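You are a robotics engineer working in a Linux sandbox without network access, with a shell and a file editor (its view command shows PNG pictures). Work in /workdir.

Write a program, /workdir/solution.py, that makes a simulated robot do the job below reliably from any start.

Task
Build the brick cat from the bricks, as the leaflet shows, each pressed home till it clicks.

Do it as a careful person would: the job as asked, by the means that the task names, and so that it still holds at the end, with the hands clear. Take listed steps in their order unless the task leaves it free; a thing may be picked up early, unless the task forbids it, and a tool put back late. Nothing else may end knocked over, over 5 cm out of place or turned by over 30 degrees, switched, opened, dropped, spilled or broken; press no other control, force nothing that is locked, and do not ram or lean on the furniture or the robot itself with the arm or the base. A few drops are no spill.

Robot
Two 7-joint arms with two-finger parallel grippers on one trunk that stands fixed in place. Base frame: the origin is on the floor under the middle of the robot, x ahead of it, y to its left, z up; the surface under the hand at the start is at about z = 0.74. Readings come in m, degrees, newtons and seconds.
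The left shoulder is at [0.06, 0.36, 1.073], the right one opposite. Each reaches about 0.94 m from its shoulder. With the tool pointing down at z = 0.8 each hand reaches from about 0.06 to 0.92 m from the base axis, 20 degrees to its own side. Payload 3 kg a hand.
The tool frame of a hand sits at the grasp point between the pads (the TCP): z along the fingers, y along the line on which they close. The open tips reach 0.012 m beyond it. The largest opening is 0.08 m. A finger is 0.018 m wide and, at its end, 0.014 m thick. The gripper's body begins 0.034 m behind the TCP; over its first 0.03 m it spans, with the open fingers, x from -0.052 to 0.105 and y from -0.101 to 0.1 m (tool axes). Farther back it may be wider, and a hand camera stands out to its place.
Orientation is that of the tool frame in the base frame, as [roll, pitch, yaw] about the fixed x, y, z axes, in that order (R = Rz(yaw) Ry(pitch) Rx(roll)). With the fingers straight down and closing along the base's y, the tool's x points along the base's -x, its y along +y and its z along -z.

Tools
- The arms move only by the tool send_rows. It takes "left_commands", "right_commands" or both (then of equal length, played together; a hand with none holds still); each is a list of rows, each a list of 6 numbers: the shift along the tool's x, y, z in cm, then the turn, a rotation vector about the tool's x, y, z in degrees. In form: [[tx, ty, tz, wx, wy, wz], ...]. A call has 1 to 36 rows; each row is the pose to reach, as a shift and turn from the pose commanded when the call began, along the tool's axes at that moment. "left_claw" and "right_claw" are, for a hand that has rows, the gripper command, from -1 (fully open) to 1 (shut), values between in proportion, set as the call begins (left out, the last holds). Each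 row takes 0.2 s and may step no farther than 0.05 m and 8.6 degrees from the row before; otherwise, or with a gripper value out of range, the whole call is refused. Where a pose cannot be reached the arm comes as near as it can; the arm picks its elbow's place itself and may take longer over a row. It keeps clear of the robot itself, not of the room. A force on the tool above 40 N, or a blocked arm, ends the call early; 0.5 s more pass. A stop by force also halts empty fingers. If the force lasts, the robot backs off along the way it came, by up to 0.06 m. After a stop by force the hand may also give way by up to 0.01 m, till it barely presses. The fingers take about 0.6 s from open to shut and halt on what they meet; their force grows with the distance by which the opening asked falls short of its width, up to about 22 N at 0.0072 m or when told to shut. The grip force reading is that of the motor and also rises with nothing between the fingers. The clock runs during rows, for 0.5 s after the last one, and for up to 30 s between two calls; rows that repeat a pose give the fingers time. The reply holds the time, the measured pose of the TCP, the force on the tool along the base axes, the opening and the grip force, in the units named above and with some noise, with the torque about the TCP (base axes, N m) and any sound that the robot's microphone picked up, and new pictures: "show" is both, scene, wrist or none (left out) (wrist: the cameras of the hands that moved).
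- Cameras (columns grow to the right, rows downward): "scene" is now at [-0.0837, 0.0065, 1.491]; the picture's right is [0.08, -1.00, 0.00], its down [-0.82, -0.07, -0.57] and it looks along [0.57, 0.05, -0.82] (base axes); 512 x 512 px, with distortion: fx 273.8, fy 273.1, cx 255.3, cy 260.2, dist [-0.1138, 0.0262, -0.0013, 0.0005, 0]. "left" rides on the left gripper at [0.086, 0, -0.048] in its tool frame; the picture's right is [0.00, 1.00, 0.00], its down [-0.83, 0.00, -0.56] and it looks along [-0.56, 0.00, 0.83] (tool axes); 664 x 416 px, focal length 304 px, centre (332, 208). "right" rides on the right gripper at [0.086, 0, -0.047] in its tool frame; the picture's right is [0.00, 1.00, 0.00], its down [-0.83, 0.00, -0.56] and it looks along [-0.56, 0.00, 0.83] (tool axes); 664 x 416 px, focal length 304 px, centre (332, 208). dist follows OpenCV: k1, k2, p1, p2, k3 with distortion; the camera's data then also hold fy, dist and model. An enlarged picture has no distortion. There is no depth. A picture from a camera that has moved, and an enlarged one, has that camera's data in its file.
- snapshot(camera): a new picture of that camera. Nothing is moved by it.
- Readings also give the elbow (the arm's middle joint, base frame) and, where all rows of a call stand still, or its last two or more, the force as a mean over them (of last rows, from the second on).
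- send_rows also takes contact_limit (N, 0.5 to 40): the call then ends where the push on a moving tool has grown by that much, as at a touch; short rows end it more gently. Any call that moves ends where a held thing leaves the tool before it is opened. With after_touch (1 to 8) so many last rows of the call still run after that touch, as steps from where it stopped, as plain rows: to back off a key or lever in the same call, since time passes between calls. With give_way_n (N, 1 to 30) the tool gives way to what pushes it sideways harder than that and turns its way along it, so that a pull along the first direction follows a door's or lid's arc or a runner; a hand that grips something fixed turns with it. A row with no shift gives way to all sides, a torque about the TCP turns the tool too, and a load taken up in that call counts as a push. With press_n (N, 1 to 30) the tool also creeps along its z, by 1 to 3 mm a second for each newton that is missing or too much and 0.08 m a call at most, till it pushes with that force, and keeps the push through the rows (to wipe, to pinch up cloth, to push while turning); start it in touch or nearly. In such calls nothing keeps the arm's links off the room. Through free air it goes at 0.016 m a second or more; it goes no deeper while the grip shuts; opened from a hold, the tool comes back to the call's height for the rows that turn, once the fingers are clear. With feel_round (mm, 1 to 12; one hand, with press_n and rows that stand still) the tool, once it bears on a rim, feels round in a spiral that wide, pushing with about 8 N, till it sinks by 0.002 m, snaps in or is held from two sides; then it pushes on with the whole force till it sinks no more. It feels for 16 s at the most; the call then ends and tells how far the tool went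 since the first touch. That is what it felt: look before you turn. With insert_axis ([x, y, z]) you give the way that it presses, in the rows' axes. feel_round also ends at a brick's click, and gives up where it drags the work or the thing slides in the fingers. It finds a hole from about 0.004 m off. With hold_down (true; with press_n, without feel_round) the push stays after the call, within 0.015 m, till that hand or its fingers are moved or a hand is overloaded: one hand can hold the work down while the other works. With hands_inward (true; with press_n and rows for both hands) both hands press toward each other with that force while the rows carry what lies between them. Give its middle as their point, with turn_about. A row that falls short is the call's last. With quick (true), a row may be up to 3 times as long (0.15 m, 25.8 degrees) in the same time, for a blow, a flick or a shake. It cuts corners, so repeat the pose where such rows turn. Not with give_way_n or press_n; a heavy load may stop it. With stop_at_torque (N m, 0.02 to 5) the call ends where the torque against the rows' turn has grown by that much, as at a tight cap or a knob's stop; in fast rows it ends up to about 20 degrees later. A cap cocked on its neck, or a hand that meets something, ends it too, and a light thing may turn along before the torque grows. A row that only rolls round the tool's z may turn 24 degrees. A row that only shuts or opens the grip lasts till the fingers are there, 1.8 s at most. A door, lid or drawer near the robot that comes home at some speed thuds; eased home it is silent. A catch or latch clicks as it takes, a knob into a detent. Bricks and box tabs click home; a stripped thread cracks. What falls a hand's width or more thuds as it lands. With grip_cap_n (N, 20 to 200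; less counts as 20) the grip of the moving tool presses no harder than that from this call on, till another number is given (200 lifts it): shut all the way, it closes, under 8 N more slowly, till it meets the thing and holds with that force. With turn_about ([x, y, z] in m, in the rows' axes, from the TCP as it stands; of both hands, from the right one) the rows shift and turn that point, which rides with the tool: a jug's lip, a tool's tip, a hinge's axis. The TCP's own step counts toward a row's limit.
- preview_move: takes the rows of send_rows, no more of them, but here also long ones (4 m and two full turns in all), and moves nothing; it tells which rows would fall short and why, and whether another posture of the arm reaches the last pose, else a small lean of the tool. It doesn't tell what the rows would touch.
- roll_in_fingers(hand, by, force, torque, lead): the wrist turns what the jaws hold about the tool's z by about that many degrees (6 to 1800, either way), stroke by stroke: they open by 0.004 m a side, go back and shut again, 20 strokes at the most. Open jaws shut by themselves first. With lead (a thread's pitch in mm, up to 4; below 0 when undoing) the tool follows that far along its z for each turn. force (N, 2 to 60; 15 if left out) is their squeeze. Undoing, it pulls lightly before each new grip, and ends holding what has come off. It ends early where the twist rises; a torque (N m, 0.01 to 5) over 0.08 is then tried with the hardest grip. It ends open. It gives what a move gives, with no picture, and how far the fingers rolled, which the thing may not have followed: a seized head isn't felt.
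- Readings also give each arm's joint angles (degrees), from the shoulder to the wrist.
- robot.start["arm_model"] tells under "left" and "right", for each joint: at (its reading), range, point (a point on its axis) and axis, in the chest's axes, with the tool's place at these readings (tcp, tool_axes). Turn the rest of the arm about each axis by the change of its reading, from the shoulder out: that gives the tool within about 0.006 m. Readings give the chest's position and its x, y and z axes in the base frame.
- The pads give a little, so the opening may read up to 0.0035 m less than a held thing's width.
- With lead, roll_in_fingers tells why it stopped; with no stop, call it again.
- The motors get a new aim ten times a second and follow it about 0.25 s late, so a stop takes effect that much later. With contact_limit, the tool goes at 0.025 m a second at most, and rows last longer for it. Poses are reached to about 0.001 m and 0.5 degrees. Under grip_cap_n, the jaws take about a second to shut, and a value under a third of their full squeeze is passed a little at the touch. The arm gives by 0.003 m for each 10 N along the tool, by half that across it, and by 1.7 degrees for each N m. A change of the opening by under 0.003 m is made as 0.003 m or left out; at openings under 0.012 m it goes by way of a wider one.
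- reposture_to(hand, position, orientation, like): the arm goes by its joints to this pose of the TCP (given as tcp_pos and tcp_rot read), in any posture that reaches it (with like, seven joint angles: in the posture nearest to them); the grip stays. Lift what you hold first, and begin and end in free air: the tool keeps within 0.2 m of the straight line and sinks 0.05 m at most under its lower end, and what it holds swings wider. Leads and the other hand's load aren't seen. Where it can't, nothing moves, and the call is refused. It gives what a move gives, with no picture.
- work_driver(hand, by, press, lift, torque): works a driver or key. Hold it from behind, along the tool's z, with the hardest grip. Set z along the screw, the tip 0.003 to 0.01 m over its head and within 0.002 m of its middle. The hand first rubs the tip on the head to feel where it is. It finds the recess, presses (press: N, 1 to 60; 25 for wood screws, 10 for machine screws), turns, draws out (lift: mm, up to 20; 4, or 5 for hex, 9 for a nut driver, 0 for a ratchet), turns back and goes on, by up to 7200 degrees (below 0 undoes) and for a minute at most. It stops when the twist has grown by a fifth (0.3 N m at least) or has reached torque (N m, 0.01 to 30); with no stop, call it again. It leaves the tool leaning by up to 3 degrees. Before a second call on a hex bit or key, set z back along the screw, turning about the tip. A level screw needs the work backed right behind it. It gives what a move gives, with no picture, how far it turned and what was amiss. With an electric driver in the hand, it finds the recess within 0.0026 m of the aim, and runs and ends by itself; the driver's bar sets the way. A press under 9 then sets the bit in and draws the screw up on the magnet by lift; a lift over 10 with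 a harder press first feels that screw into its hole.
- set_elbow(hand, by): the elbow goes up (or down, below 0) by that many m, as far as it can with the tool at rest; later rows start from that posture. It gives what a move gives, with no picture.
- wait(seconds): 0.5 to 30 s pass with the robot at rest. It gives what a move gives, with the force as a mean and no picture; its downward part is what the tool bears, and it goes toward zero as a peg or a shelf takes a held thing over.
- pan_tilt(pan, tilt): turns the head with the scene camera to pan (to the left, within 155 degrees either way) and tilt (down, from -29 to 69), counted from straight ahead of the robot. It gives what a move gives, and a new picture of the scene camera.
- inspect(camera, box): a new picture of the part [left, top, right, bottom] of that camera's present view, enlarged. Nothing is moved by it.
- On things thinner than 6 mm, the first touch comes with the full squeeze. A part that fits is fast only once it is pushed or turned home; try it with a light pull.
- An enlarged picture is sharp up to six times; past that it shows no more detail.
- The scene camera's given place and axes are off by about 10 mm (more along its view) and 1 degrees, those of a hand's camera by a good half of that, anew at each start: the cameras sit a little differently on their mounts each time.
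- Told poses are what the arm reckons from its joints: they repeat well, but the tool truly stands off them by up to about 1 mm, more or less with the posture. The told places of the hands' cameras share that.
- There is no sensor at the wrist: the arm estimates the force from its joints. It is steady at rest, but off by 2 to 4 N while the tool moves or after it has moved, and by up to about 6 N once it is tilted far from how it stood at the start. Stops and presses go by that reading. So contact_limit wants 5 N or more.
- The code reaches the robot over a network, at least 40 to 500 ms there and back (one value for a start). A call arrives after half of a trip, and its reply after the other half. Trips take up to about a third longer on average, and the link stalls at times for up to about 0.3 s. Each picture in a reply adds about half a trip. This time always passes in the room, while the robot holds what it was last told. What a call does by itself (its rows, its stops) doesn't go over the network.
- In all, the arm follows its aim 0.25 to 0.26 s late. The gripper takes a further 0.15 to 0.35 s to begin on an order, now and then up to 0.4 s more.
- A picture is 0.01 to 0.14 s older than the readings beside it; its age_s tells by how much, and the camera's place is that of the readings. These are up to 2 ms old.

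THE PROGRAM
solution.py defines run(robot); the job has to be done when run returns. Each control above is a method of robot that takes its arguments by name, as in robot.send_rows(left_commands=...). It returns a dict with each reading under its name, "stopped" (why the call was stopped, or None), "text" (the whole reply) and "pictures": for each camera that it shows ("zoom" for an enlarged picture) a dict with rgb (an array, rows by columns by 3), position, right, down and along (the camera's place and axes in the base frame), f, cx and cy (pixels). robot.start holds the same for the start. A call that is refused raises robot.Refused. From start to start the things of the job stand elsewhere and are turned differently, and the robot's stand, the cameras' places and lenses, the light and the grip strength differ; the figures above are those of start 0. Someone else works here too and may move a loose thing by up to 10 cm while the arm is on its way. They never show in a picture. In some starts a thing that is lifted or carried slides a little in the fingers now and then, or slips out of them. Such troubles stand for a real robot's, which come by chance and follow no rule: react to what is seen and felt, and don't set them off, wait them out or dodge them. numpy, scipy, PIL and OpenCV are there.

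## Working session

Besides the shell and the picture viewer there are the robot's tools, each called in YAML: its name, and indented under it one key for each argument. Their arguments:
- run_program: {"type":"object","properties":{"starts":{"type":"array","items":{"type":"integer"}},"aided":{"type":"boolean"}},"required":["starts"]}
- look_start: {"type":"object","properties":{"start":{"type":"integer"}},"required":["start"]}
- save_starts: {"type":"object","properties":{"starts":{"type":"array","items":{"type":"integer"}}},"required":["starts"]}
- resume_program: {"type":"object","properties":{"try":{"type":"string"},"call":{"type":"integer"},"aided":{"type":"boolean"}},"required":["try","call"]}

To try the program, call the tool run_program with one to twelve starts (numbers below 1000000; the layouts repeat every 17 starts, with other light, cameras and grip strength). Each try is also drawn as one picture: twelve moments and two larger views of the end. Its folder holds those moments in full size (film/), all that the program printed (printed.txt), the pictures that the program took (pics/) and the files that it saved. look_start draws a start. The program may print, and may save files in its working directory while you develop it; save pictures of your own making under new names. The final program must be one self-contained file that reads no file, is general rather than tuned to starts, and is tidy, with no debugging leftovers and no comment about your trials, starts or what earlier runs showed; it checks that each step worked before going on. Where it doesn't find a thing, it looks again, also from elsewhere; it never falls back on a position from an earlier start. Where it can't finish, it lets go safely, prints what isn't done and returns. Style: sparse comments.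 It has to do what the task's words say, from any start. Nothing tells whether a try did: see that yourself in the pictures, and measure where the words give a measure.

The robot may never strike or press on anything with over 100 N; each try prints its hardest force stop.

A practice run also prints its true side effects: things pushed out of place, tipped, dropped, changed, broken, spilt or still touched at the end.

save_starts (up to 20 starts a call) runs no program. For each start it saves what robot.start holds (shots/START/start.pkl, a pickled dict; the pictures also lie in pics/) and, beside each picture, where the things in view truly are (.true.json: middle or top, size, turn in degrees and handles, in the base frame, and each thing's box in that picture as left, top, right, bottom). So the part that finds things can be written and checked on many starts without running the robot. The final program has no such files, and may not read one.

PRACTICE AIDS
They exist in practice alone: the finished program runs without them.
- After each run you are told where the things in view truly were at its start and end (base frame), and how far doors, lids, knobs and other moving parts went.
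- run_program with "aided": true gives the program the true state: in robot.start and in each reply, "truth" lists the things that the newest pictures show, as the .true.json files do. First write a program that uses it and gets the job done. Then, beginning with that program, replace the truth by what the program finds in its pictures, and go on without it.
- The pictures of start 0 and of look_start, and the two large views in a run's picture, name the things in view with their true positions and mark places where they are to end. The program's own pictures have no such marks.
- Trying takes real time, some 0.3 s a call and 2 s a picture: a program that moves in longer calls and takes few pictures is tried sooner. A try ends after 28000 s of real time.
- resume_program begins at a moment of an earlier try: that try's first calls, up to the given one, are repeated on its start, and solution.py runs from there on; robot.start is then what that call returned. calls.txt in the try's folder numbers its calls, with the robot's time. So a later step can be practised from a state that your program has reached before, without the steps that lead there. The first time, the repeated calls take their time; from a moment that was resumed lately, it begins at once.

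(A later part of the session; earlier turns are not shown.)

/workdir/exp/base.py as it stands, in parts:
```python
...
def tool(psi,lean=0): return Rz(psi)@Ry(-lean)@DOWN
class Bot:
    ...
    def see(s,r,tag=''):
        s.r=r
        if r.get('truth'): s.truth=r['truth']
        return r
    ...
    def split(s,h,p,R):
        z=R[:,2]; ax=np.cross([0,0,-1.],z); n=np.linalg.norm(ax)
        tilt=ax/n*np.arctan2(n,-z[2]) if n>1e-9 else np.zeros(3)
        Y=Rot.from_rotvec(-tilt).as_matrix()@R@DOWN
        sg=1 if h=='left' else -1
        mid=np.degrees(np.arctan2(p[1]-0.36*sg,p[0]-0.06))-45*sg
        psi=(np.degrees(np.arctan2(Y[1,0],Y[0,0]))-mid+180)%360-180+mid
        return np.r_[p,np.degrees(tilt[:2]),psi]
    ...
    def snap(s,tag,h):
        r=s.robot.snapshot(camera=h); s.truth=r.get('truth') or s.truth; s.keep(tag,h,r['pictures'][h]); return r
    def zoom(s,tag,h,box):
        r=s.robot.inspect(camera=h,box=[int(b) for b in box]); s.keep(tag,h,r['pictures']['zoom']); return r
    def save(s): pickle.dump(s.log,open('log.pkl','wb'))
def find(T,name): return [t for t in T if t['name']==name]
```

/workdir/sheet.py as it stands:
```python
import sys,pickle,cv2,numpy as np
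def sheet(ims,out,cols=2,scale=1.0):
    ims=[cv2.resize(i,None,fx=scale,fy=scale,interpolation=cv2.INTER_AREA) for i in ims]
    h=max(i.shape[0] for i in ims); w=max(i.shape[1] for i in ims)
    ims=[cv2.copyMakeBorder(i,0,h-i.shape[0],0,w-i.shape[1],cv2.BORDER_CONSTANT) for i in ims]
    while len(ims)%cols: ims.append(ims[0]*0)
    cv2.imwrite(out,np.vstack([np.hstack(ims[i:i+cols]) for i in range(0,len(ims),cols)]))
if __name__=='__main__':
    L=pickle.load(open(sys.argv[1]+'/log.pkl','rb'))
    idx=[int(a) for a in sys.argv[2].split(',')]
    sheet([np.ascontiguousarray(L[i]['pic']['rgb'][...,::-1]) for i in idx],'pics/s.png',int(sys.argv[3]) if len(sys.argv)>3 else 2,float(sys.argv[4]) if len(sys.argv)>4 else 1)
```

View /workdir/pics/s.png

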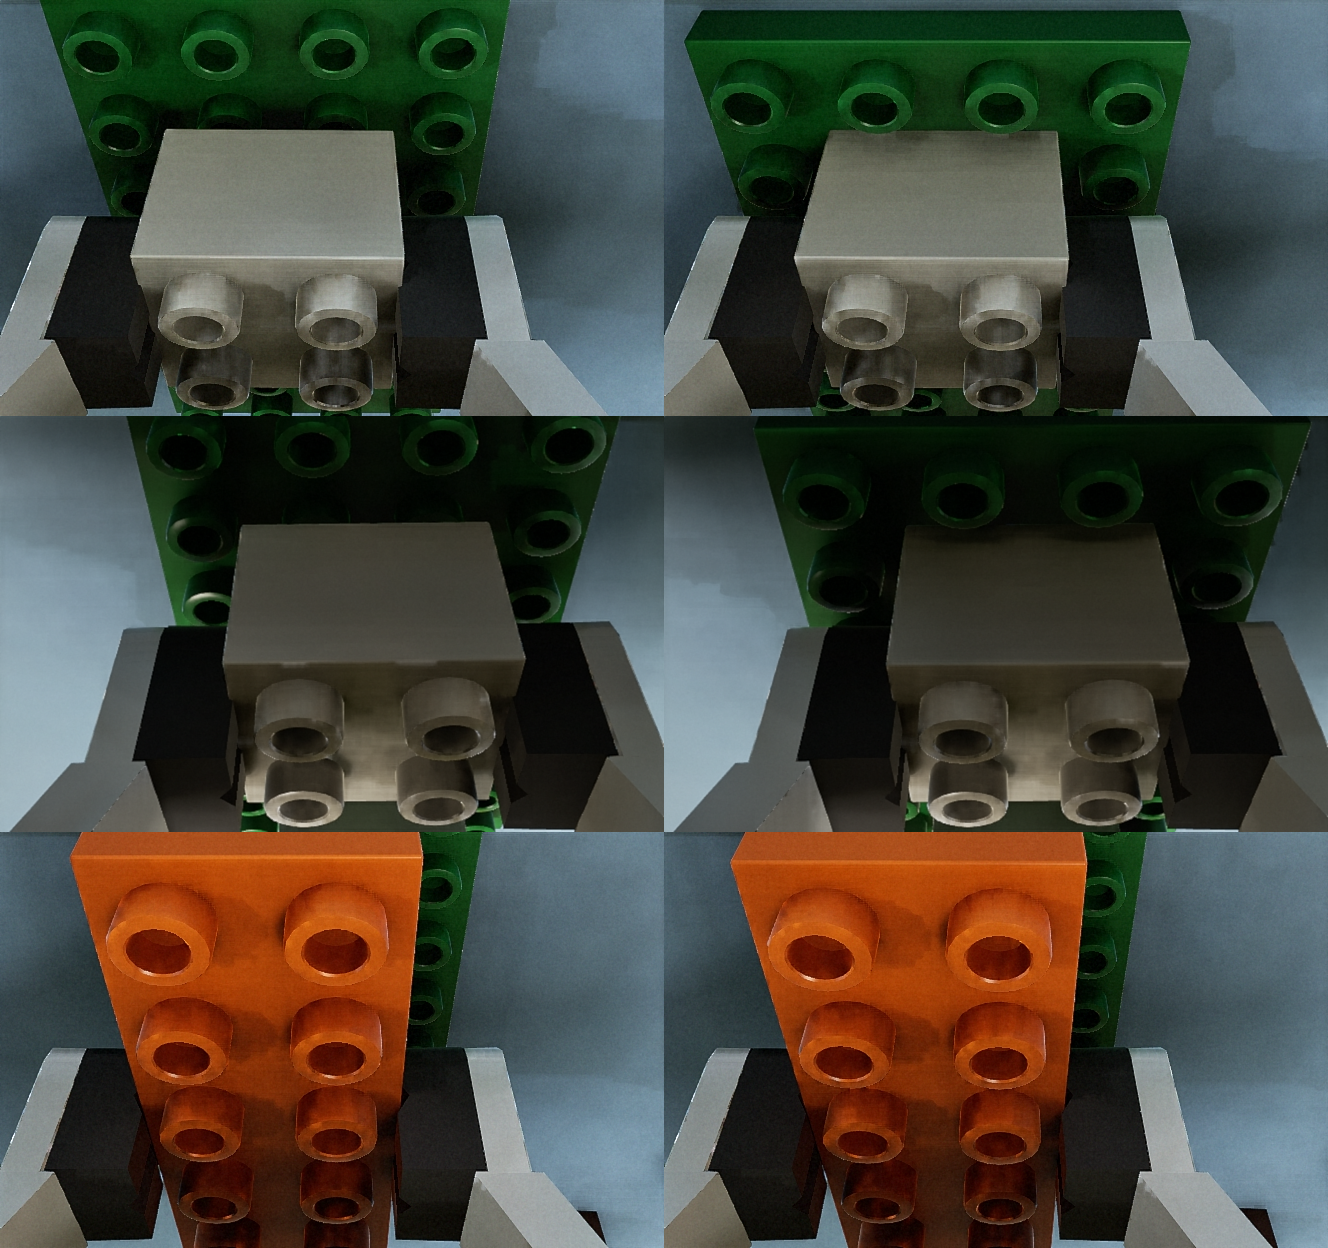

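```bash
cd /workdir
cat > colstat.py <<'E'
import json,cv2,numpy as np,collections
D=collections.defaultdict(list)
for s in range(37):
    for c in ('left','right'):
        im=cv2.imread(f'shots/{s}/pics/000_{c}.png')[...,::-1].astype(float)
        for t in json.load(open(f'shots/{s}/pics/000_{c}.true.json'))['things']:
            l,tp,r,b=t['box']
            if t['name']=='leaflet' or l<8 or tp<8 or r>655 or b>300: continue
            w,h=r-l,b-tp
            p=im[tp+h//3:b-h//3+1,l+w//3:r-w//3+1].reshape(-1,3)
            ring=np.vstack([im[tp-6,l:r],im[b+6,l:r],im[tp:b,l-6],im[tp:b,r+6]])
            D[t['name'].split()[0]].append(np.r_[np.median(p,0),s]); D['table'].append(np.r_[np.median(ring,0),s])
img=np.full((700,1400,3),255,np.uint8)
col=dict(green=(0,150,0),white=(0,0,0),orange=(0,140,255),red=(0,0,255),brown=(20,60,110),pink=(200,100,255),table=(255,150,50))
for k,v in D.items():
    v=np.array(v); c=v[:,:3]+6; n=c/c.sum(1,keepdims=True)
    a=n[:,0]-n[:,2]; b=n[:,1]-(n[:,0]+n[:,2])/2; L=v[:,:3].max(1)
    print(k,len(v),*[np.round(np.percentile(q,[0,2,50,98,100]),2) for q in (a,b,L)])
    for x,y,l in zip(a,b,L):
        cv2.circle(img,(int(200+x*600),int(400-y*600)),2,col[k],-1); cv2.circle(img,(int(900+x*600),int(690-l*2.6)),2,col[k],-1)
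cv2.imwrite('pics/s.png',img)
E
python3 colstat.py
```

```text
Traceback (most recent call last):
  File "/workdir/colstat.py", line 7, in <module>
    l,tp,r,b=t['box']
             ~^^^^^^^
KeyError: 'box'
```

View /workdir/pics/s.png

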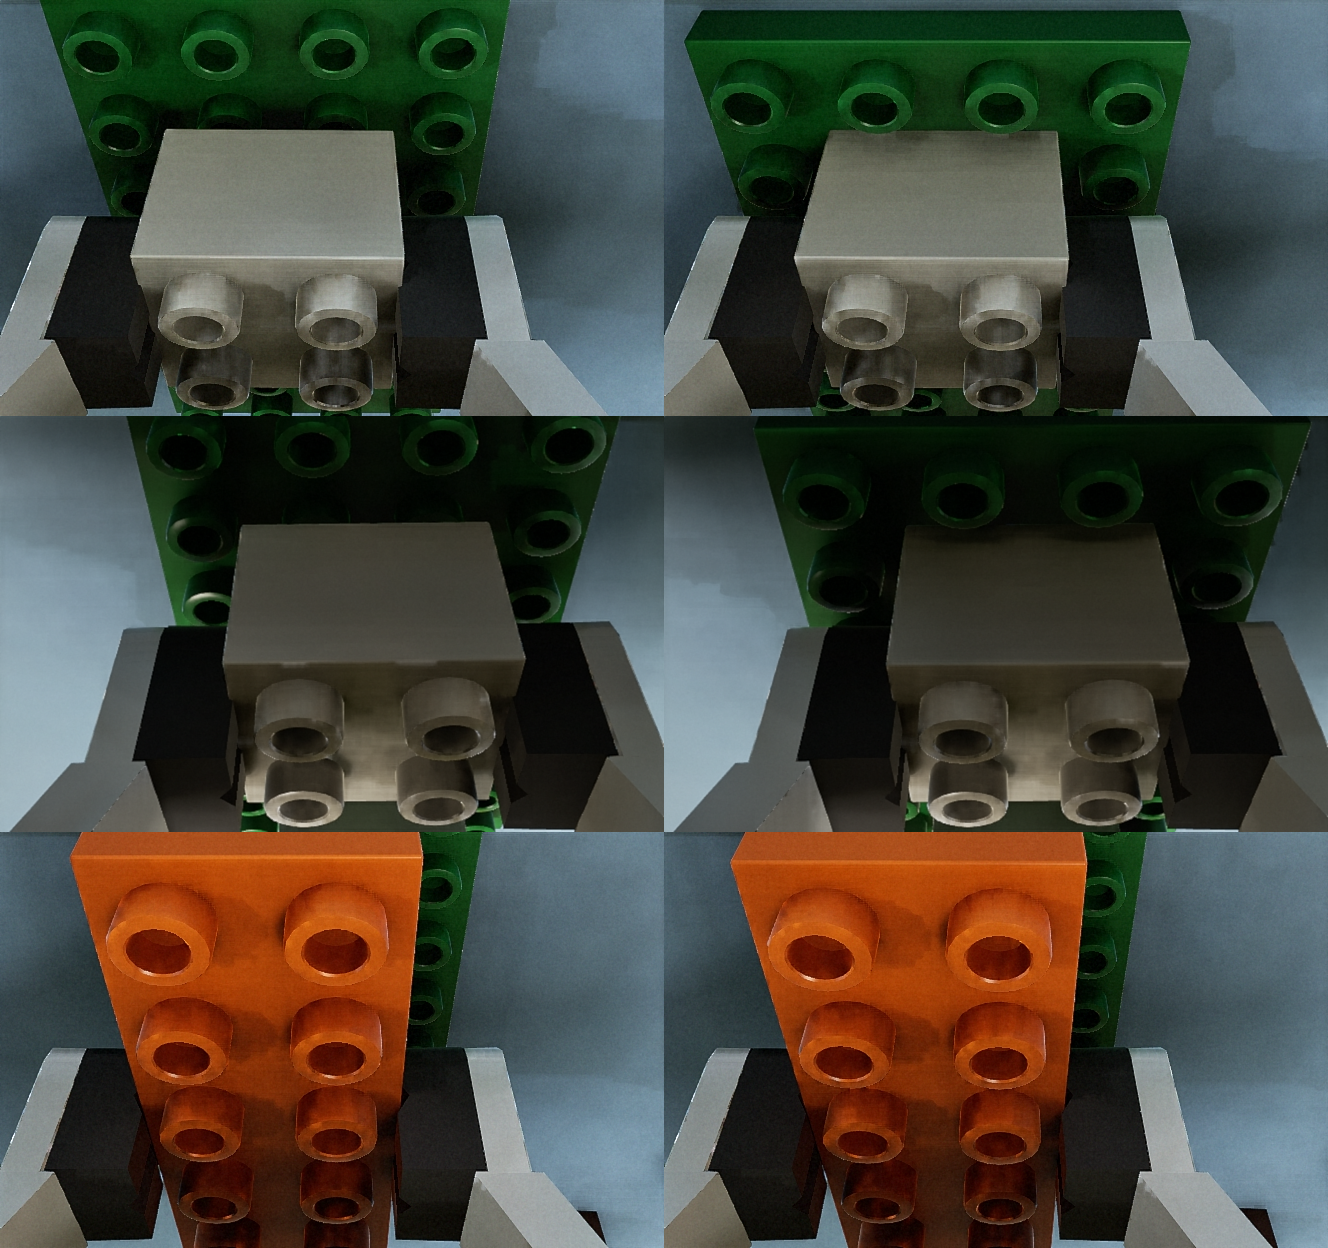

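```bash
cd /workdir; sed -i "s/            l,tp,r,b=t\['box'\]/            if 'box' not in t: continue\n            l,tp,r,b=t['box']/" colstat.py; python3 colstat.py
cat > exp/collect.py <<'E'
def run(robot):
    import io,contextlib
    b=Bot(robot)
    with contextlib.redirect_stdout(io.StringIO()):
        try: go(b,robot)
        finally: b.save()
def go(b,robot):
    SG={'left':1,'right':-1}
    park=lambda h:(np.array([0.5,0.33*SG[h],0.98]),tool(0))
    b.go('left',[park('left')]); b.go('right',[park('right')])
    T=b.see(robot.pan_tilt(pan=0,tilt=42))['truth']
    pl=find(T,'green base plate')[0]; P=np.array(pl['centre'])
    for h in ('left','right'):
        s=SG[h]
        R=tool(0,-12); b.go(h,[(np.array([0.60,0.18*s,1.02])-R@[.086,0,-.048],R)],hold=1); b.snap('survey',h)
        R=tool(0,0); b.go(h,[(np.array([0.62,0.10*s,0.98])-R@[.086,0,-.048],R)],hold=1); b.snap('survey',h)
        for psi,lean,d,op in [(40*s,0,.17,.08),(-40*s,-22,.17,.06),(-100*s,0,.15,.04),(-100*s,15,.17,.08)]:
            R=tool(psi,lean); look=R@np.array([-.56,0,.83]); p=P-look*d-R@np.array([.086,0,-.048])
            b.go(h,[(p,R)],hold=1,opening=op); b.snap('cal',h)
        b.zoom('fing',h,[130,290,330,416]); b.zoom('fing',h,[334,290,534,416])
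        c=[t for t in T if t['centre'][1]*s>0.04 and t['centre'][0]<0.77 and t['name']!='green base plate']
        for w in c[:1]+c[-3:]:
            R=tool((w['yaw']+90*s+90)%180-90-90*s); b.go(h,[(np.array([*w['centre'][:2],0.85]),R)],hold=1,opening=.05); b.snap('pre',h)
        b.go(h,[park(h)])
E
cat exp/base.py exp/collect.py > solution.py
```

```text
green 61 [-0.12 -0.11 -0.07  0.01  0.04] [0.23 0.26 0.39 0.48 0.49] [ 27.   38.4  67.  183.6 219. ]
table 657 [-0.17 -0.14 -0.09 -0.01  0.1 ] [-0.01  0.    0.01  0.03  0.06] [ 37.    68.12 146.5  215.76 255.  ]
white 207 [-0.02 -0.    0.04  0.11  0.13] [-0.    0.    0.01  0.02  0.04] [ 59.    95.04 185.   246.36 255.  ]
red 47 [0.32 0.33 0.71 0.78 0.78] [-0.38 -0.37 -0.34 -0.16 -0.14] [ 30.    33.68 118.   151.   151.  ]
brown 170 [0.04 0.2  0.35 0.45 0.49] [-0.12 -0.1  -0.05 -0.02  0.  ] [  7.    16.76  48.    77.96 221.5 ]
orange 134 [-0.01  0.06  0.56  0.64  0.65] [-0.2  -0.15 -0.09  0.    0.01] [ 65.5   82.32 176.75 246.36 255.  ]
pink 38 [0.01 0.03 0.07 0.14 0.17] [-0.12 -0.12 -0.08 -0.02 -0.02] [182.   182.37 217.5  252.78 255.  ]
```

View /workdir/pics/s.png

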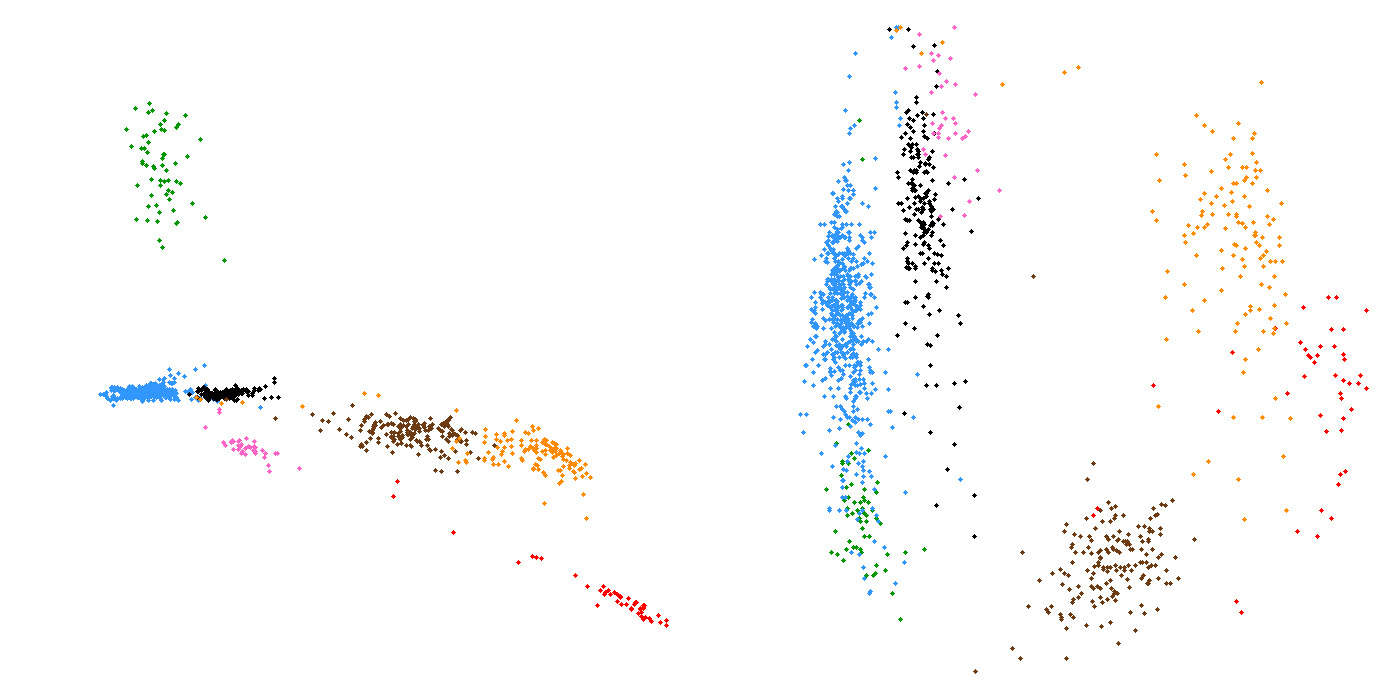

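run_program:
  starts: [11,33,35,10,8]
  aided: true

```text
start 11: the program crashed; ended at 16 s after 10 calls; force stops 0; side effects: none; picture: runs/009_start11/film.png
truly, at the start (base frame, m): green base plate middle [0.686, -0.006, 0.745], turned -78.0 degrees; white two-by-two brick middle [0.708, -0.185, 0.752], turned 60.0 degrees; white two-by-two brick middle [0.817, 0.092, 0.752], turned 87.0 degrees; orange two-by-six brick middle [0.819, -0.088, 0.752], turned 105.0 degrees; orange two-by-four brick middle [0.773, -0.271, 0.752], turned 82.0 degrees; white two-by-two brick middle [0.818, 0.167, 0.752], turned 84.0 degrees; red two-by-two building plate middle [0.742, 0.184, 0.745], turned 103.0 degrees; brown one-by-two brick middle [0.638, -0.157, 0.752], turned 83.0 degrees; orange two-by-three brick middle [0.763, 0.358, 0.752], turned 86.0 degrees; white one-by-two brick middle [0.584, 0.308, 0.752], turned 67.0 degrees; orange two-by-four brick middle [0.717, 0.273, 0.752], turned -79.0 degrees; pink one-by-two building tile middle [0.64, -0.223, 0.743], turned -82.0 degrees; brown one-by-two sloped brick middle [0.752, 0.111, 0.752], turned 82.0 degrees; brown one-by-two sloped brick middle [0.659, 0.269, 0.752], turned 125.0 degrees
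truly, at the end (base frame, m): green base plate middle [0.686, -0.006, 0.745], turned -78.0 degrees; white two-by-two brick middle [0.708, -0.185, 0.752], turned 60.0 degrees; white two-by-two brick middle [0.817, 0.092, 0.752], turned 87.0 degrees; orange two-by-six brick middle [0.819, -0.088, 0.752], turned 105.0 degrees; orange two-by-four brick middle [0.773, -0.271, 0.752], turned 82.0 degrees; white two-by-two brick middle [0.818, 0.167, 0.752], turned 84.0 degrees; red two-by-two building plate middle [0.742, 0.184, 0.745], turned 103.0 degrees; brown one-by-two brick middle [0.638, -0.157, 0.752], turned 83.0 degrees; pink one-by-two building tile middle [0.64, -0.223, 0.743], turned -82.0 degrees; brown one-by-two sloped brick middle [0.752, 0.111, 0.752], turned 82.0 degrees; brown one-by-two sloped brick middle [0.659, 0.269, 0.752], turned 125.0 degrees; leaflet middle [1.085, -0.121, 0.873], turned -93.0 degrees
Traceback (most recent call last):
  File "solution.py", line 58, in run
    try: go(b,robot)
         ~~^^^^^^^^^
  File "solution.py", line 72, in go
    b.go(h,[(p,R)],hold=1,opening=op); b.snap('cal',h)
    ~~~~^^^^^^^^^^^^^^^^^^^^^^^^^^^^^
  File "solution.py", line 42, in go
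    if 'out of reach' in r['text']: s.save(); raise RuntimeError('reach')
                                              ^^^^^^^^^^^^^^^^^^^^^^^^^^^
RuntimeError: reach

start 33: the program crashed; ended at 13 s after 10 calls; force stops 0; side effects: none; picture: runs/009_start33/film.png
truly, at the start (base frame, m): green base plate middle [0.732, -0.023, 0.745], turned -112.0 degrees; white two-by-two brick middle [0.721, -0.197, 0.752], turned 116.0 degrees; white two-by-two brick middle [0.638, 0.071, 0.752], turned 55.0 degrees; orange two-by-six brick middle [0.837, -0.061, 0.752], turned 89.0 degrees; orange two-by-four brick middle [0.791, -0.264, 0.752], turned 85.0 degrees; white two-by-two brick middle [0.698, 0.116, 0.752], turned 102.0 degrees; red two-by-two building plate middle [0.778, 0.187, 0.745], turned 89.0 degrees; brown one-by-two brick middle [0.614, -0.049, 0.752], turned 114.0 degrees; orange two-by-three brick middle [0.925, 0.277, 0.752], turned 61.0 degrees; white one-by-two brick middle [0.654, 0.291, 0.752], turned 80.0 degrees; orange two-by-four brick middle [0.587, 0.271, 0.752], turned -82.0 degrees; pink one-by-two building tile middle [0.577, -0.1, 0.743], turned -67.0 degrees; brown one-by-two sloped brick middle [0.647, 0.153, 0.752], turned 86.0 degrees; brown one-by-two sloped brick middle [0.715, 0.189, 0.752], turned 124.0 degrees
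truly, at the end (base frame, m): green base plate middle [0.732, -0.023, 0.745], turned -112.0 degrees; white two-by-two brick middle [0.721, -0.197, 0.752], turned 116.0 degrees; white two-by-two brick middle [0.638, 0.071, 0.752], turned 55.0 degrees; orange two-by-six brick middle [0.837, -0.061, 0.752], turned 89.0 degrees; orange two-by-four brick middle [0.791, -0.264, 0.752], turned 85.0 degrees; white two-by-two brick middle [0.698, 0.116, 0.752], turned 102.0 degrees; red two-by-two building plate middle [0.778, 0.187, 0.745], turned 89.0 degrees; brown one-by-two brick middle [0.614, -0.049, 0.752], turned 114.0 degrees; pink one-by-two building tile middle [0.577, -0.1, 0.743], turned -67.0 degrees; brown one-by-two sloped brick middle [0.647, 0.153, 0.752], turned 86.0 degrees; brown one-by-two sloped brick middle [0.715, 0.189, 0.752], turned 124.0 degrees; leaflet middle [1.047, -0.011, 0.873], turned -106.0 degrees
Traceback (most recent call last):
  File "solution.py", line 58, in run
    try: go(b,robot)
         ~~^^^^^^^^^
  File "solution.py", line 72, in go
    b.go(h,[(p,R)],hold=1,opening=op); b.snap('cal',h)
    ~~~~^^^^^^^^^^^^^^^^^^^^^^^^^^^^^
  File "solution.py", line 42, in go
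    if 'out of reach' in r['text']: s.save(); raise RuntimeError('reach')
                                              ^^^^^^^^^^^^^^^^^^^^^^^^^^^
RuntimeError: reach

start 35: the program crashed; ended at 12 s after 10 calls; force stops 0; side effects: none; picture: runs/009_start35/film.png
truly, at the start (base frame, m): green base plate middle [0.692, -0.029, 0.745], turned -107.0 degrees; white two-by-two brick middle [0.788, -0.029, 0.752], turned 86.0 degrees; white two-by-two brick middle [0.68, 0.076, 0.752], turned 82.0 degrees; orange two-by-six brick middle [0.789, -0.233, 0.752], turned 98.0 degrees; orange two-by-four brick middle [0.787, -0.121, 0.752], turned 105.0 degrees; white two-by-two brick middle [0.762, 0.21, 0.752], turned 54.0 degrees; red two-by-two building plate middle [0.785, 0.271, 0.745], turned 93.0 degrees; brown one-by-two brick middle [0.732, -0.168, 0.752], turned 110.0 degrees; orange two-by-three brick middle [0.883, 0.296, 0.752], turned 117.0 degrees; white one-by-two brick middle [0.629, 0.328, 0.752], turned 93.0 degrees; orange two-by-four brick middle [0.712, 0.302, 0.752], turned -59.0 degrees; pink one-by-two building tile middle [0.565, -0.08, 0.743], turned -99.0 degrees; brown one-by-two sloped brick middle [0.592, 0.049, 0.752], turned 53.0 degrees; brown one-by-two sloped brick middle [0.708, 0.222, 0.752], turned 71.0 degrees
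truly, at the end (base frame, m): green base plate middle [0.692, -0.029, 0.745], turned -107.0 degrees; white two-by-two brick middle [0.788, -0.029, 0.752], turned 86.0 degrees; white two-by-two brick middle [0.68, 0.076, 0.752], turned 82.0 degrees; orange two-by-six brick middle [0.789, -0.233, 0.752], turned 98.0 degrees; orange two-by-four brick middle [0.787, -0.121, 0.752], turned 105.0 degrees; white two-by-two brick middle [0.762, 0.21, 0.752], turned 54.0 degrees; red two-by-two building plate middle [0.785, 0.271, 0.745], turned 93.0 degrees; brown one-by-two brick middle [0.732, -0.168, 0.752], turned 110.0 degrees; pink one-by-two building tile middle [0.565, -0.08, 0.743], turned -99.0 degrees; brown one-by-two sloped brick middle [0.592, 0.049, 0.752], turned 53.0 degrees; brown one-by-two sloped brick middle [0.708, 0.222, 0.752], turned 71.0 degrees; leaflet middle [0.967, 0.018, 0.873], turned -99.0 degrees
Traceback (most recent call last):
  File "solution.py", line 58, in run
    try: go(b,robot)
         ~~^^^^^^^^^
  File "solution.py", line 72, in go
    b.go(h,[(p,R)],hold=1,opening=op); b.snap('cal',h)
    ~~~~^^^^^^^^^^^^^^^^^^^^^^^^^^^^^
  File "solution.py", line 42, in go
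    if 'out of reach' in r['text']: s.save(); raise RuntimeError('reach')
                                              ^^^^^^^^^^^^^^^^^^^^^^^^^^^
RuntimeError: reach

start 10: the program crashed; ended at 13 s after 10 calls; force stops 0; side effects: none; picture: runs/009_start10/film.png
truly, at the start (base frame, m): green base plate middle [0.689, -0.039, 0.745], turned -97.0 degrees; white two-by-two brick middle [0.721, -0.164, 0.752], turned 94.0 degrees; white two-by-two brick middle [0.819, 0.104, 0.752], turned 128.0 degrees; orange two-by-six brick middle [0.801, -0.133, 0.752], turned 65.0 degrees; orange two-by-four brick middle [0.614, -0.206, 0.752], turned 91.0 degrees; white two-by-two brick middle [0.842, 0.232, 0.752], turned 71.0 degrees; red two-by-two building plate middle [0.77, 0.334, 0.745], turned 60.0 degrees; brown one-by-two brick middle [0.773, -0.044, 0.752], turned 52.0 degrees; orange two-by-three brick middle [0.872, 0.318, 0.752], turned 83.0 degrees; white one-by-two brick middle [0.756, 0.239, 0.752], turned 89.0 degrees; orange two-by-four brick middle [0.703, 0.317, 0.752], turned -86.0 degrees; pink one-by-two building tile middle [0.673, -0.261, 0.743], turned -117.0 degrees; brown one-by-two sloped brick middle [0.724, 0.096, 0.752], turned 80.0 degrees; brown one-by-two sloped brick middle [0.583, 0.168, 0.752], turned 105.0 degrees
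truly, at the end (base frame, m): green base plate middle [0.689, -0.039, 0.745], turned -97.0 degrees; white two-by-two brick middle [0.721, -0.164, 0.752], turned 94.0 degrees; white two-by-two brick middle [0.819, 0.104, 0.752], turned 128.0 degrees; orange two-by-six brick middle [0.801, -0.133, 0.752], turned 65.0 degrees; orange two-by-four brick middle [0.614, -0.206, 0.752], turned 91.0 degrees; brown one-by-two brick middle [0.773, -0.044, 0.752], turned 52.0 degrees; white one-by-two brick middle [0.756, 0.239, 0.752], turned 89.0 degrees; orange two-by-four brick middle [0.703, 0.317, 0.752], turned -86.0 degrees; pink one-by-two building tile middle [0.673, -0.261, 0.743], turned -117.0 degrees; brown one-by-two sloped brick middle [0.724, 0.096, 0.752], turned 80.0 degrees; brown one-by-two sloped brick middle [0.583, 0.168, 0.752], turned 105.0 degrees; leaflet middle [1.076, -0.114, 0.873], turned -101.0 degrees
Traceback (most recent call last):
  File "solution.py", line 58, in run
    try: go(b,robot)
         ~~^^^^^^^^^
  File "solution.py", line 72, in go
    b.go(h,[(p,R)],hold=1,opening=op); b.snap('cal',h)
    ~~~~^^^^^^^^^^^^^^^^^^^^^^^^^^^^^
  File "solution.py", line 42, in go
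    if 'out of reach' in r['text']: s.save(); raise RuntimeError('reach')
                                              ^^^^^^^^^^^^^^^^^^^^^^^^^^^
RuntimeError: reach

start 8: the program crashed; ended at 13 s after 10 calls; force stops 0; side effects: none; picture: runs/009_start8/film.png
truly, at the start (base frame, m): green base plate middle [0.755, -0.002, 0.745], turned -83.0 degrees; white two-by-two brick middle [0.66, -0.097, 0.752], turned 123.0 degrees; white two-by-two brick middle [0.64, 0.058, 0.752], turned 103.0 degrees; orange two-by-six brick middle [0.849, -0.078, 0.752], turned 78.0 degrees; orange two-by-four brick middle [0.733, -0.231, 0.752], turned 113.0 degrees; white two-by-two brick middle [0.709, 0.1, 0.752], turned 84.0 degrees; red two-by-two building plate middle [0.807, 0.296, 0.745], turned 67.0 degrees; brown one-by-two brick middle [0.75, -0.155, 0.752], turned 57.0 degrees; orange two-by-three brick middle [0.861, 0.236, 0.752], turned 88.0 degrees; white one-by-two brick middle [0.65, 0.315, 0.752], turned 73.0 degrees; orange two-by-four brick middle [0.707, 0.277, 0.752], turned -81.0 degrees; pink one-by-two building tile middle [0.791, -0.248, 0.743], turned -95.0 degrees; brown one-by-two sloped brick middle [0.651, 0.135, 0.752], turned 120.0 degrees; brown one-by-two sloped brick middle [0.737, 0.171, 0.752], turned 96.0 degrees
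truly, at the end (base frame, m): green base plate middle [0.755, -0.002, 0.745], turned -83.0 degrees; white two-by-two brick middle [0.66, -0.097, 0.752], turned 123.0 degrees; white two-by-two brick middle [0.64, 0.058, 0.752], turned 103.0 degrees; orange two-by-six brick middle [0.849, -0.078, 0.752], turned 78.0 degrees; orange two-by-four brick middle [0.733, -0.231, 0.752], turned 113.0 degrees; white two-by-two brick middle [0.709, 0.1, 0.752], turned 84.0 degrees; brown one-by-two brick middle [0.75, -0.155, 0.752], turned 57.0 degrees; orange two-by-three brick middle [0.861, 0.236, 0.752], turned 88.0 degrees; orange two-by-four brick middle [0.707, 0.277, 0.752], turned -81.0 degrees; pink one-by-two building tile middle [0.791, -0.248, 0.743], turned -95.0 degrees; brown one-by-two sloped brick middle [0.651, 0.135, 0.752], turned 120.0 degrees; brown one-by-two sloped brick middle [0.737, 0.171, 0.752], turned 96.0 degrees; leaflet middle [1.031, 0.134, 0.873], turned -86.0 degrees
Traceback (most recent call last):
  File "solution.py", line 58, in run
    try: go(b,robot)
         ~~^^^^^^^^^
  File "solution.py", line 72, in go
    b.go(h,[(p,R)],hold=1,opening=op); b.snap('cal',h)
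    ~~~~^^^^^^^^^^^^^^^^^^^^^^^^^^^^^
  File "solution.py", line 42, in go
    if 'out of reach' in r['text']: s.save(); raise RuntimeError('reach')
                                              ^^^^^^^^^^^^^^^^^^^^^^^^^^^
RuntimeError: reach
```

```bash
cd /workdir; mkdir -p src; cat > src/a_head.py <<'E'
"""Builds the brick cat of the leaflet with two arms and their hand cameras."""
import itertools
from dataclasses import dataclass, field

import cv2
import numpy as np
from scipy.spatial import ConvexHull
from scipy.spatial.transform import Rotation

MM = 1e-3
UP = np.array([0.0, 0.0, 1.0])
SIDE = {"left": 1, "right": -1}


# ---------------------------------------------------------------- frames

def rotation(vector):
    """Rotation matrix of a rotation vector in degrees."""
    return cv2.Rodrigues(np.radians(np.asarray(vector, float)))[0]


def turn_of(matrix):
    return Rotation.from_matrix(matrix[:3, :3]).as_rotvec(degrees=True)


def frame(place=(0, 0, 0), axes=np.eye(3)):
    out = np.eye(4)
    out[:3, :3], out[:3, 3] = axes, place
    return out


def flat(x, y, z, yaw=0.0):
    return frame((x, y, z), rotation((0, 0, yaw)))


def nudge(step):
    """Frame of a shift in mm and a turn in degrees."""
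    return frame(np.asarray(step[:3]) * MM, rotation(step[3:]))


def inverse(pose):
    return frame(-pose[:3, :3].T @ pose[:3, 3], pose[:3, :3].T)


def apply(pose, points):
    return np.asarray(points) @ pose[:3, :3].T + pose[:3, 3]


def shifted(pose, by):
    return frame(pose[:3, 3] + by, pose[:3, :3])


def yaw_of(pose):
    return float(np.degrees(np.arctan2(pose[1, 0], pose[0, 0])))


def wrap(angle, period=360.0):
    return (angle + period / 2) % period - period / 2


def norm(vector):
    return float(np.linalg.norm(vector))


def tool_axes(heading, lean=0.0):
    """Fingers down, the camera looking toward the heading; a lean swings the tips that way."""
    return rotation((0, 0, heading)) @ rotation((0, -lean, 0)) @ np.diag([-1.0, 1.0, -1.0])
E
cat > src/d_kin.py <<'E'


# ---------------------------------------------------------------- arm model

class Linkage:
    """The joints of one arm, to tell ahead what it can reach."""

    def __init__(self, model, chest):
        self.rest = np.array(model["at"])
        self.low, self.high = np.array(model["range"]).T
        self.points = apply(chest, model["point"])
        self.axes = np.array(model["axis"]) @ chest[:3, :3].T
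        self.axes /= np.linalg.norm(self.axes, axis=1, keepdims=True)
        axes = Rotation.from_matrix(np.array(model["tool_axes"]).T).as_matrix()
        self.tool = chest @ frame(model["tcp"], axes)
        self.shoulder = self.points[0]

    def forward(self, angles):
        pose, lines = np.eye(4), []
        for point, axis, angle in zip(self.points, self.axes, angles - self.rest):
            lines.append((apply(pose, point), pose[:3, :3] @ axis))
            axes = rotation(axis * angle)
            pose = pose @ frame(point - axes @ point, axes)
        pose = pose @ self.tool
        points, axes = np.array(lines).transpose(1, 0, 2)
        return pose, np.hstack([np.cross(axes, pose[:3, 3] - points), axes]).T
E
cat src/a_head.py src/d_kin.py > lib.py; python3 - <<'E'
import pickle
from lib import *
np.set_printoptions(precision=3,suppress=True,linewidth=150)
for run,s in (('009_start11',11),('009_start35',35),('008_start17',17)):
    d=pickle.load(open(f'shots/{s}/start.pkl','rb'))
    chest=frame(d['chest position'],np.array(d['chest axes']).T)
    for l in pickle.load(open(f'runs/{run}/log.pkl','rb'))[:: 1 if s!=17 else 4]:
        K=Linkage(d['arm_model'][l['hand']],chest); T,J=K.forward(np.array(l['q']))
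        print(l['tag'],l['hand'],l['q'],l['pos'],(T[:3,3]-l['pos'])*1e3)
E
cat runs/009_start35/calls.txt | tail -3; python3 sheet.py runs/009_start35 0,1,2,3
```

```text
survey left [9.3, 29.4, 7.4, 92.7, -0.6, 69.8, 16.2] [0.6744, 0.18, 0.9556] [ 0.216  0.298 -0.316]
survey left [15.9, 34.2, 7.2, 90.6, -4.7, 55.3, 24.9] [0.7064, 0.1002, 0.9321] [ 0.278 -0.145 -0.19 ]
cal left [30.3, 46.9, 0.8, 83.2, -0.5, 50.0, 71.3] [0.6788, -0.0118, 0.8378] [ 0.053  0.116 -0.521]
survey left [11.1, 29.4, 5.1, 92.6, 1.0, 69.8, 15.5] [0.675, 0.1807, 0.9553] [-0.153 -0.35  -0.278]
survey left [17.8, 34.2, 5.0, 90.4, -3.5, 55.5, 24.0] [0.7064, 0.0997, 0.9318] [0.11  0.083 0.145]
cal left [33.1, 50.1, -1.1, 77.4, 0.7, 52.4, 72.0] [0.6848, -0.0346, 0.838] [-0.09   0.354 -0.637]
survey left [9.3, 44.6, 4.7, 65.0, 1.2, 90.1, 13.0] [0.7244, 0.1999, 0.9659] [0.097 0.012 0.127]
grip0 right [13.3, 39.2, 10.2, 113.7, -14.5, 28.1, -62.2] [0.6075, -0.1139, 0.7595] [ 0.079 -0.875 -0.228]
press0 right [20.3, 64.2, 9.8, 63.3, -11.1, 53.4, -56.0] [0.7424, -0.019, 0.7658] [ 0.716 -0.392  0.057]
grip1 left [6.1, 61.1, 9.8, 70.4, -11.2, 49.1, -61.0] [0.7886, 0.1915, 0.7592] [0.618 0.033 0.417]
press1 left [15.5, 62.8, 13.5, 66.7, -14.5, 52.1, -62.8] [0.748, 0.0448, 0.7671] [-0.054  0.54  -0.668]
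grip2 right [8.5, 60.3, 5.8, 71.7, -6.7, 47.8, -53.8] [0.7875, -0.1964, 0.7573] [ 0.122 -0.227  0.549]
press2 right [22.8, 66.5, 10.6, 55.4, -11.1, 58.5, -54.1] [0.7453, 0.0162, 0.7892] [ 0.419 -0.104  0.387]
8 9.3 s send_rows
9 9.3 s snapshot
10 11.6 s send_rowsTraceback (most recent call last):
  File "/workdir/sheet.py", line 11, in <module>
    sheet([np.ascontiguousarray(L[i]['pic']['rgb'][...,::-1]) for i in idx],'pics/s.png',int(sys.argv[3]) if len(sys.argv)>3 else 2,float(sys.argv[4]) if len(sys.argv)>4 else 1)
                                ~^^^
IndexError: list index out of range
```

View /workdir/pics/s.png

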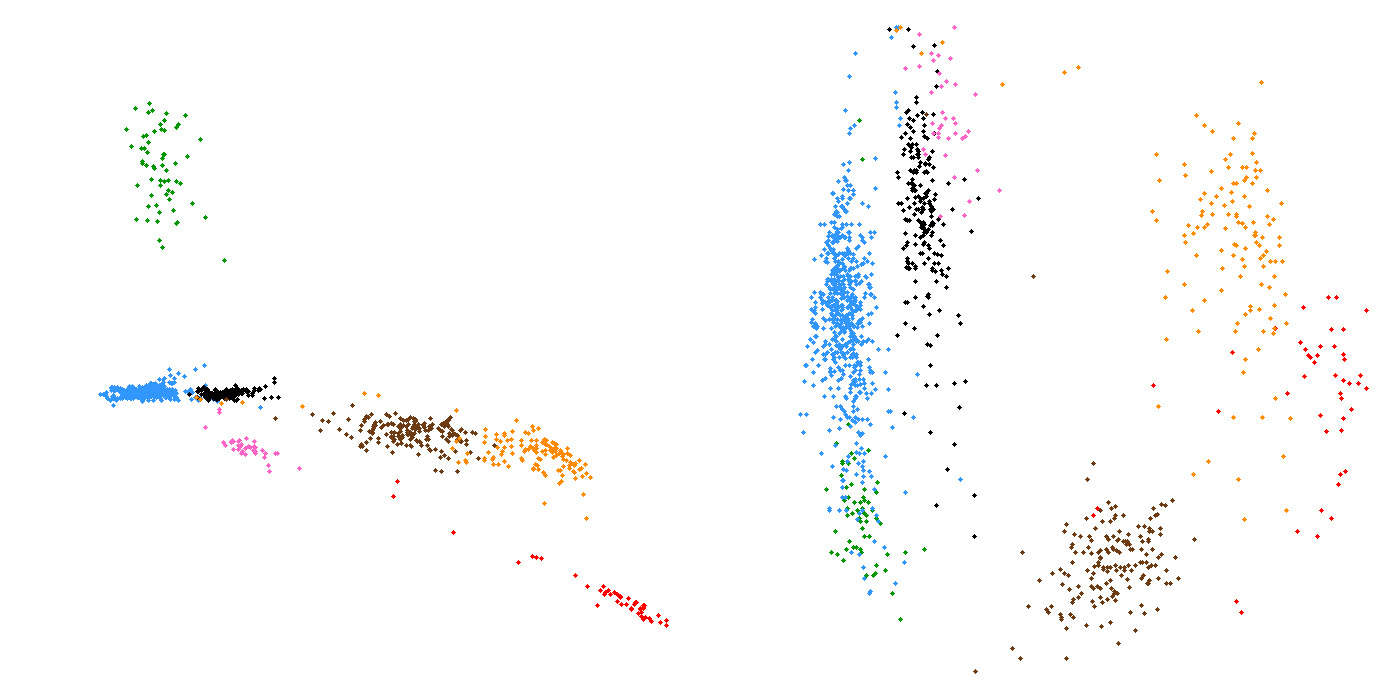

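```bash
cd /workdir; rm pics/s.png; python3 - <<'E'
import pickle,glob
from lib import *
np.set_printoptions(precision=3,suppress=True,linewidth=150)
def rel(p,T):
    C=frame(p['position'],np.c_[p['right'],p['down'],p['along']]); M=inverse(T)@C
    return np.r_[M[:3,3]*1e3,Rotation.from_matrix(M[:3,:3]).as_euler('zyx',degrees=True)]
for h in SIDE:
    A=[];B=[];ch=[]
    for s in range(37):
        d=pickle.load(open(f'shots/{s}/start.pkl','rb')); p=d['pictures'][h]; m=d['arm_model'][h]
        A.append(rel(p,frame(d[h+'_tcp_pos'],Rotation.from_euler('xyz',d[h+'_tcp_rot'],degrees=True).as_matrix())))
        B.append(rel(p,frame(np.add(m['tcp'],[0,0,1.073]),np.array(m['tool_axes']).T))); ch.append(d['chest position']+[p['f']])
    print(h,np.mean(A,0),np.std(A,0)); print(np.mean(B,0),np.std(B,0),np.mean(ch,0),np.std(ch,0))
A=[rel(l['pic'],frame(l['pos'],Rotation.from_euler('xyz',l['rot'],degrees=True).as_matrix())) for f in glob.glob('runs/*/log.pkl') for l in pickle.load(open(f,'rb'))]
print(len(A),np.mean(A,0),np.std(A,0))
E
```

```text
left [ 85.643   0.026 -46.868  89.988 -34.217  -0.01 ] [0.789 0.805 0.191 0.063 0.059 0.065]
[ 85.558  -0.078 -46.874  90.006 -34.222   0.004] [0.783 0.816 0.137 0.056 0.051 0.055] [  0.      0.      1.073 303.9  ] [0. 0. 0. 0.]
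right [ 85.828   0.053 -48.146  89.984 -34.221  -0.005] [0.281 0.261 0.214 0.071 0.054 0.059]
[ 85.865  -0.109 -48.109  90.005 -34.222   0.005] [0.277 0.257 0.169 0.058 0.05  0.056] [  0.      0.      1.073 303.9  ] [0. 0. 0. 0.]
87 [ 85.624   0.014 -47.747  90.004 -34.212   0.002] [0.496 0.526 0.625 0.103 0.052 0.073]
```

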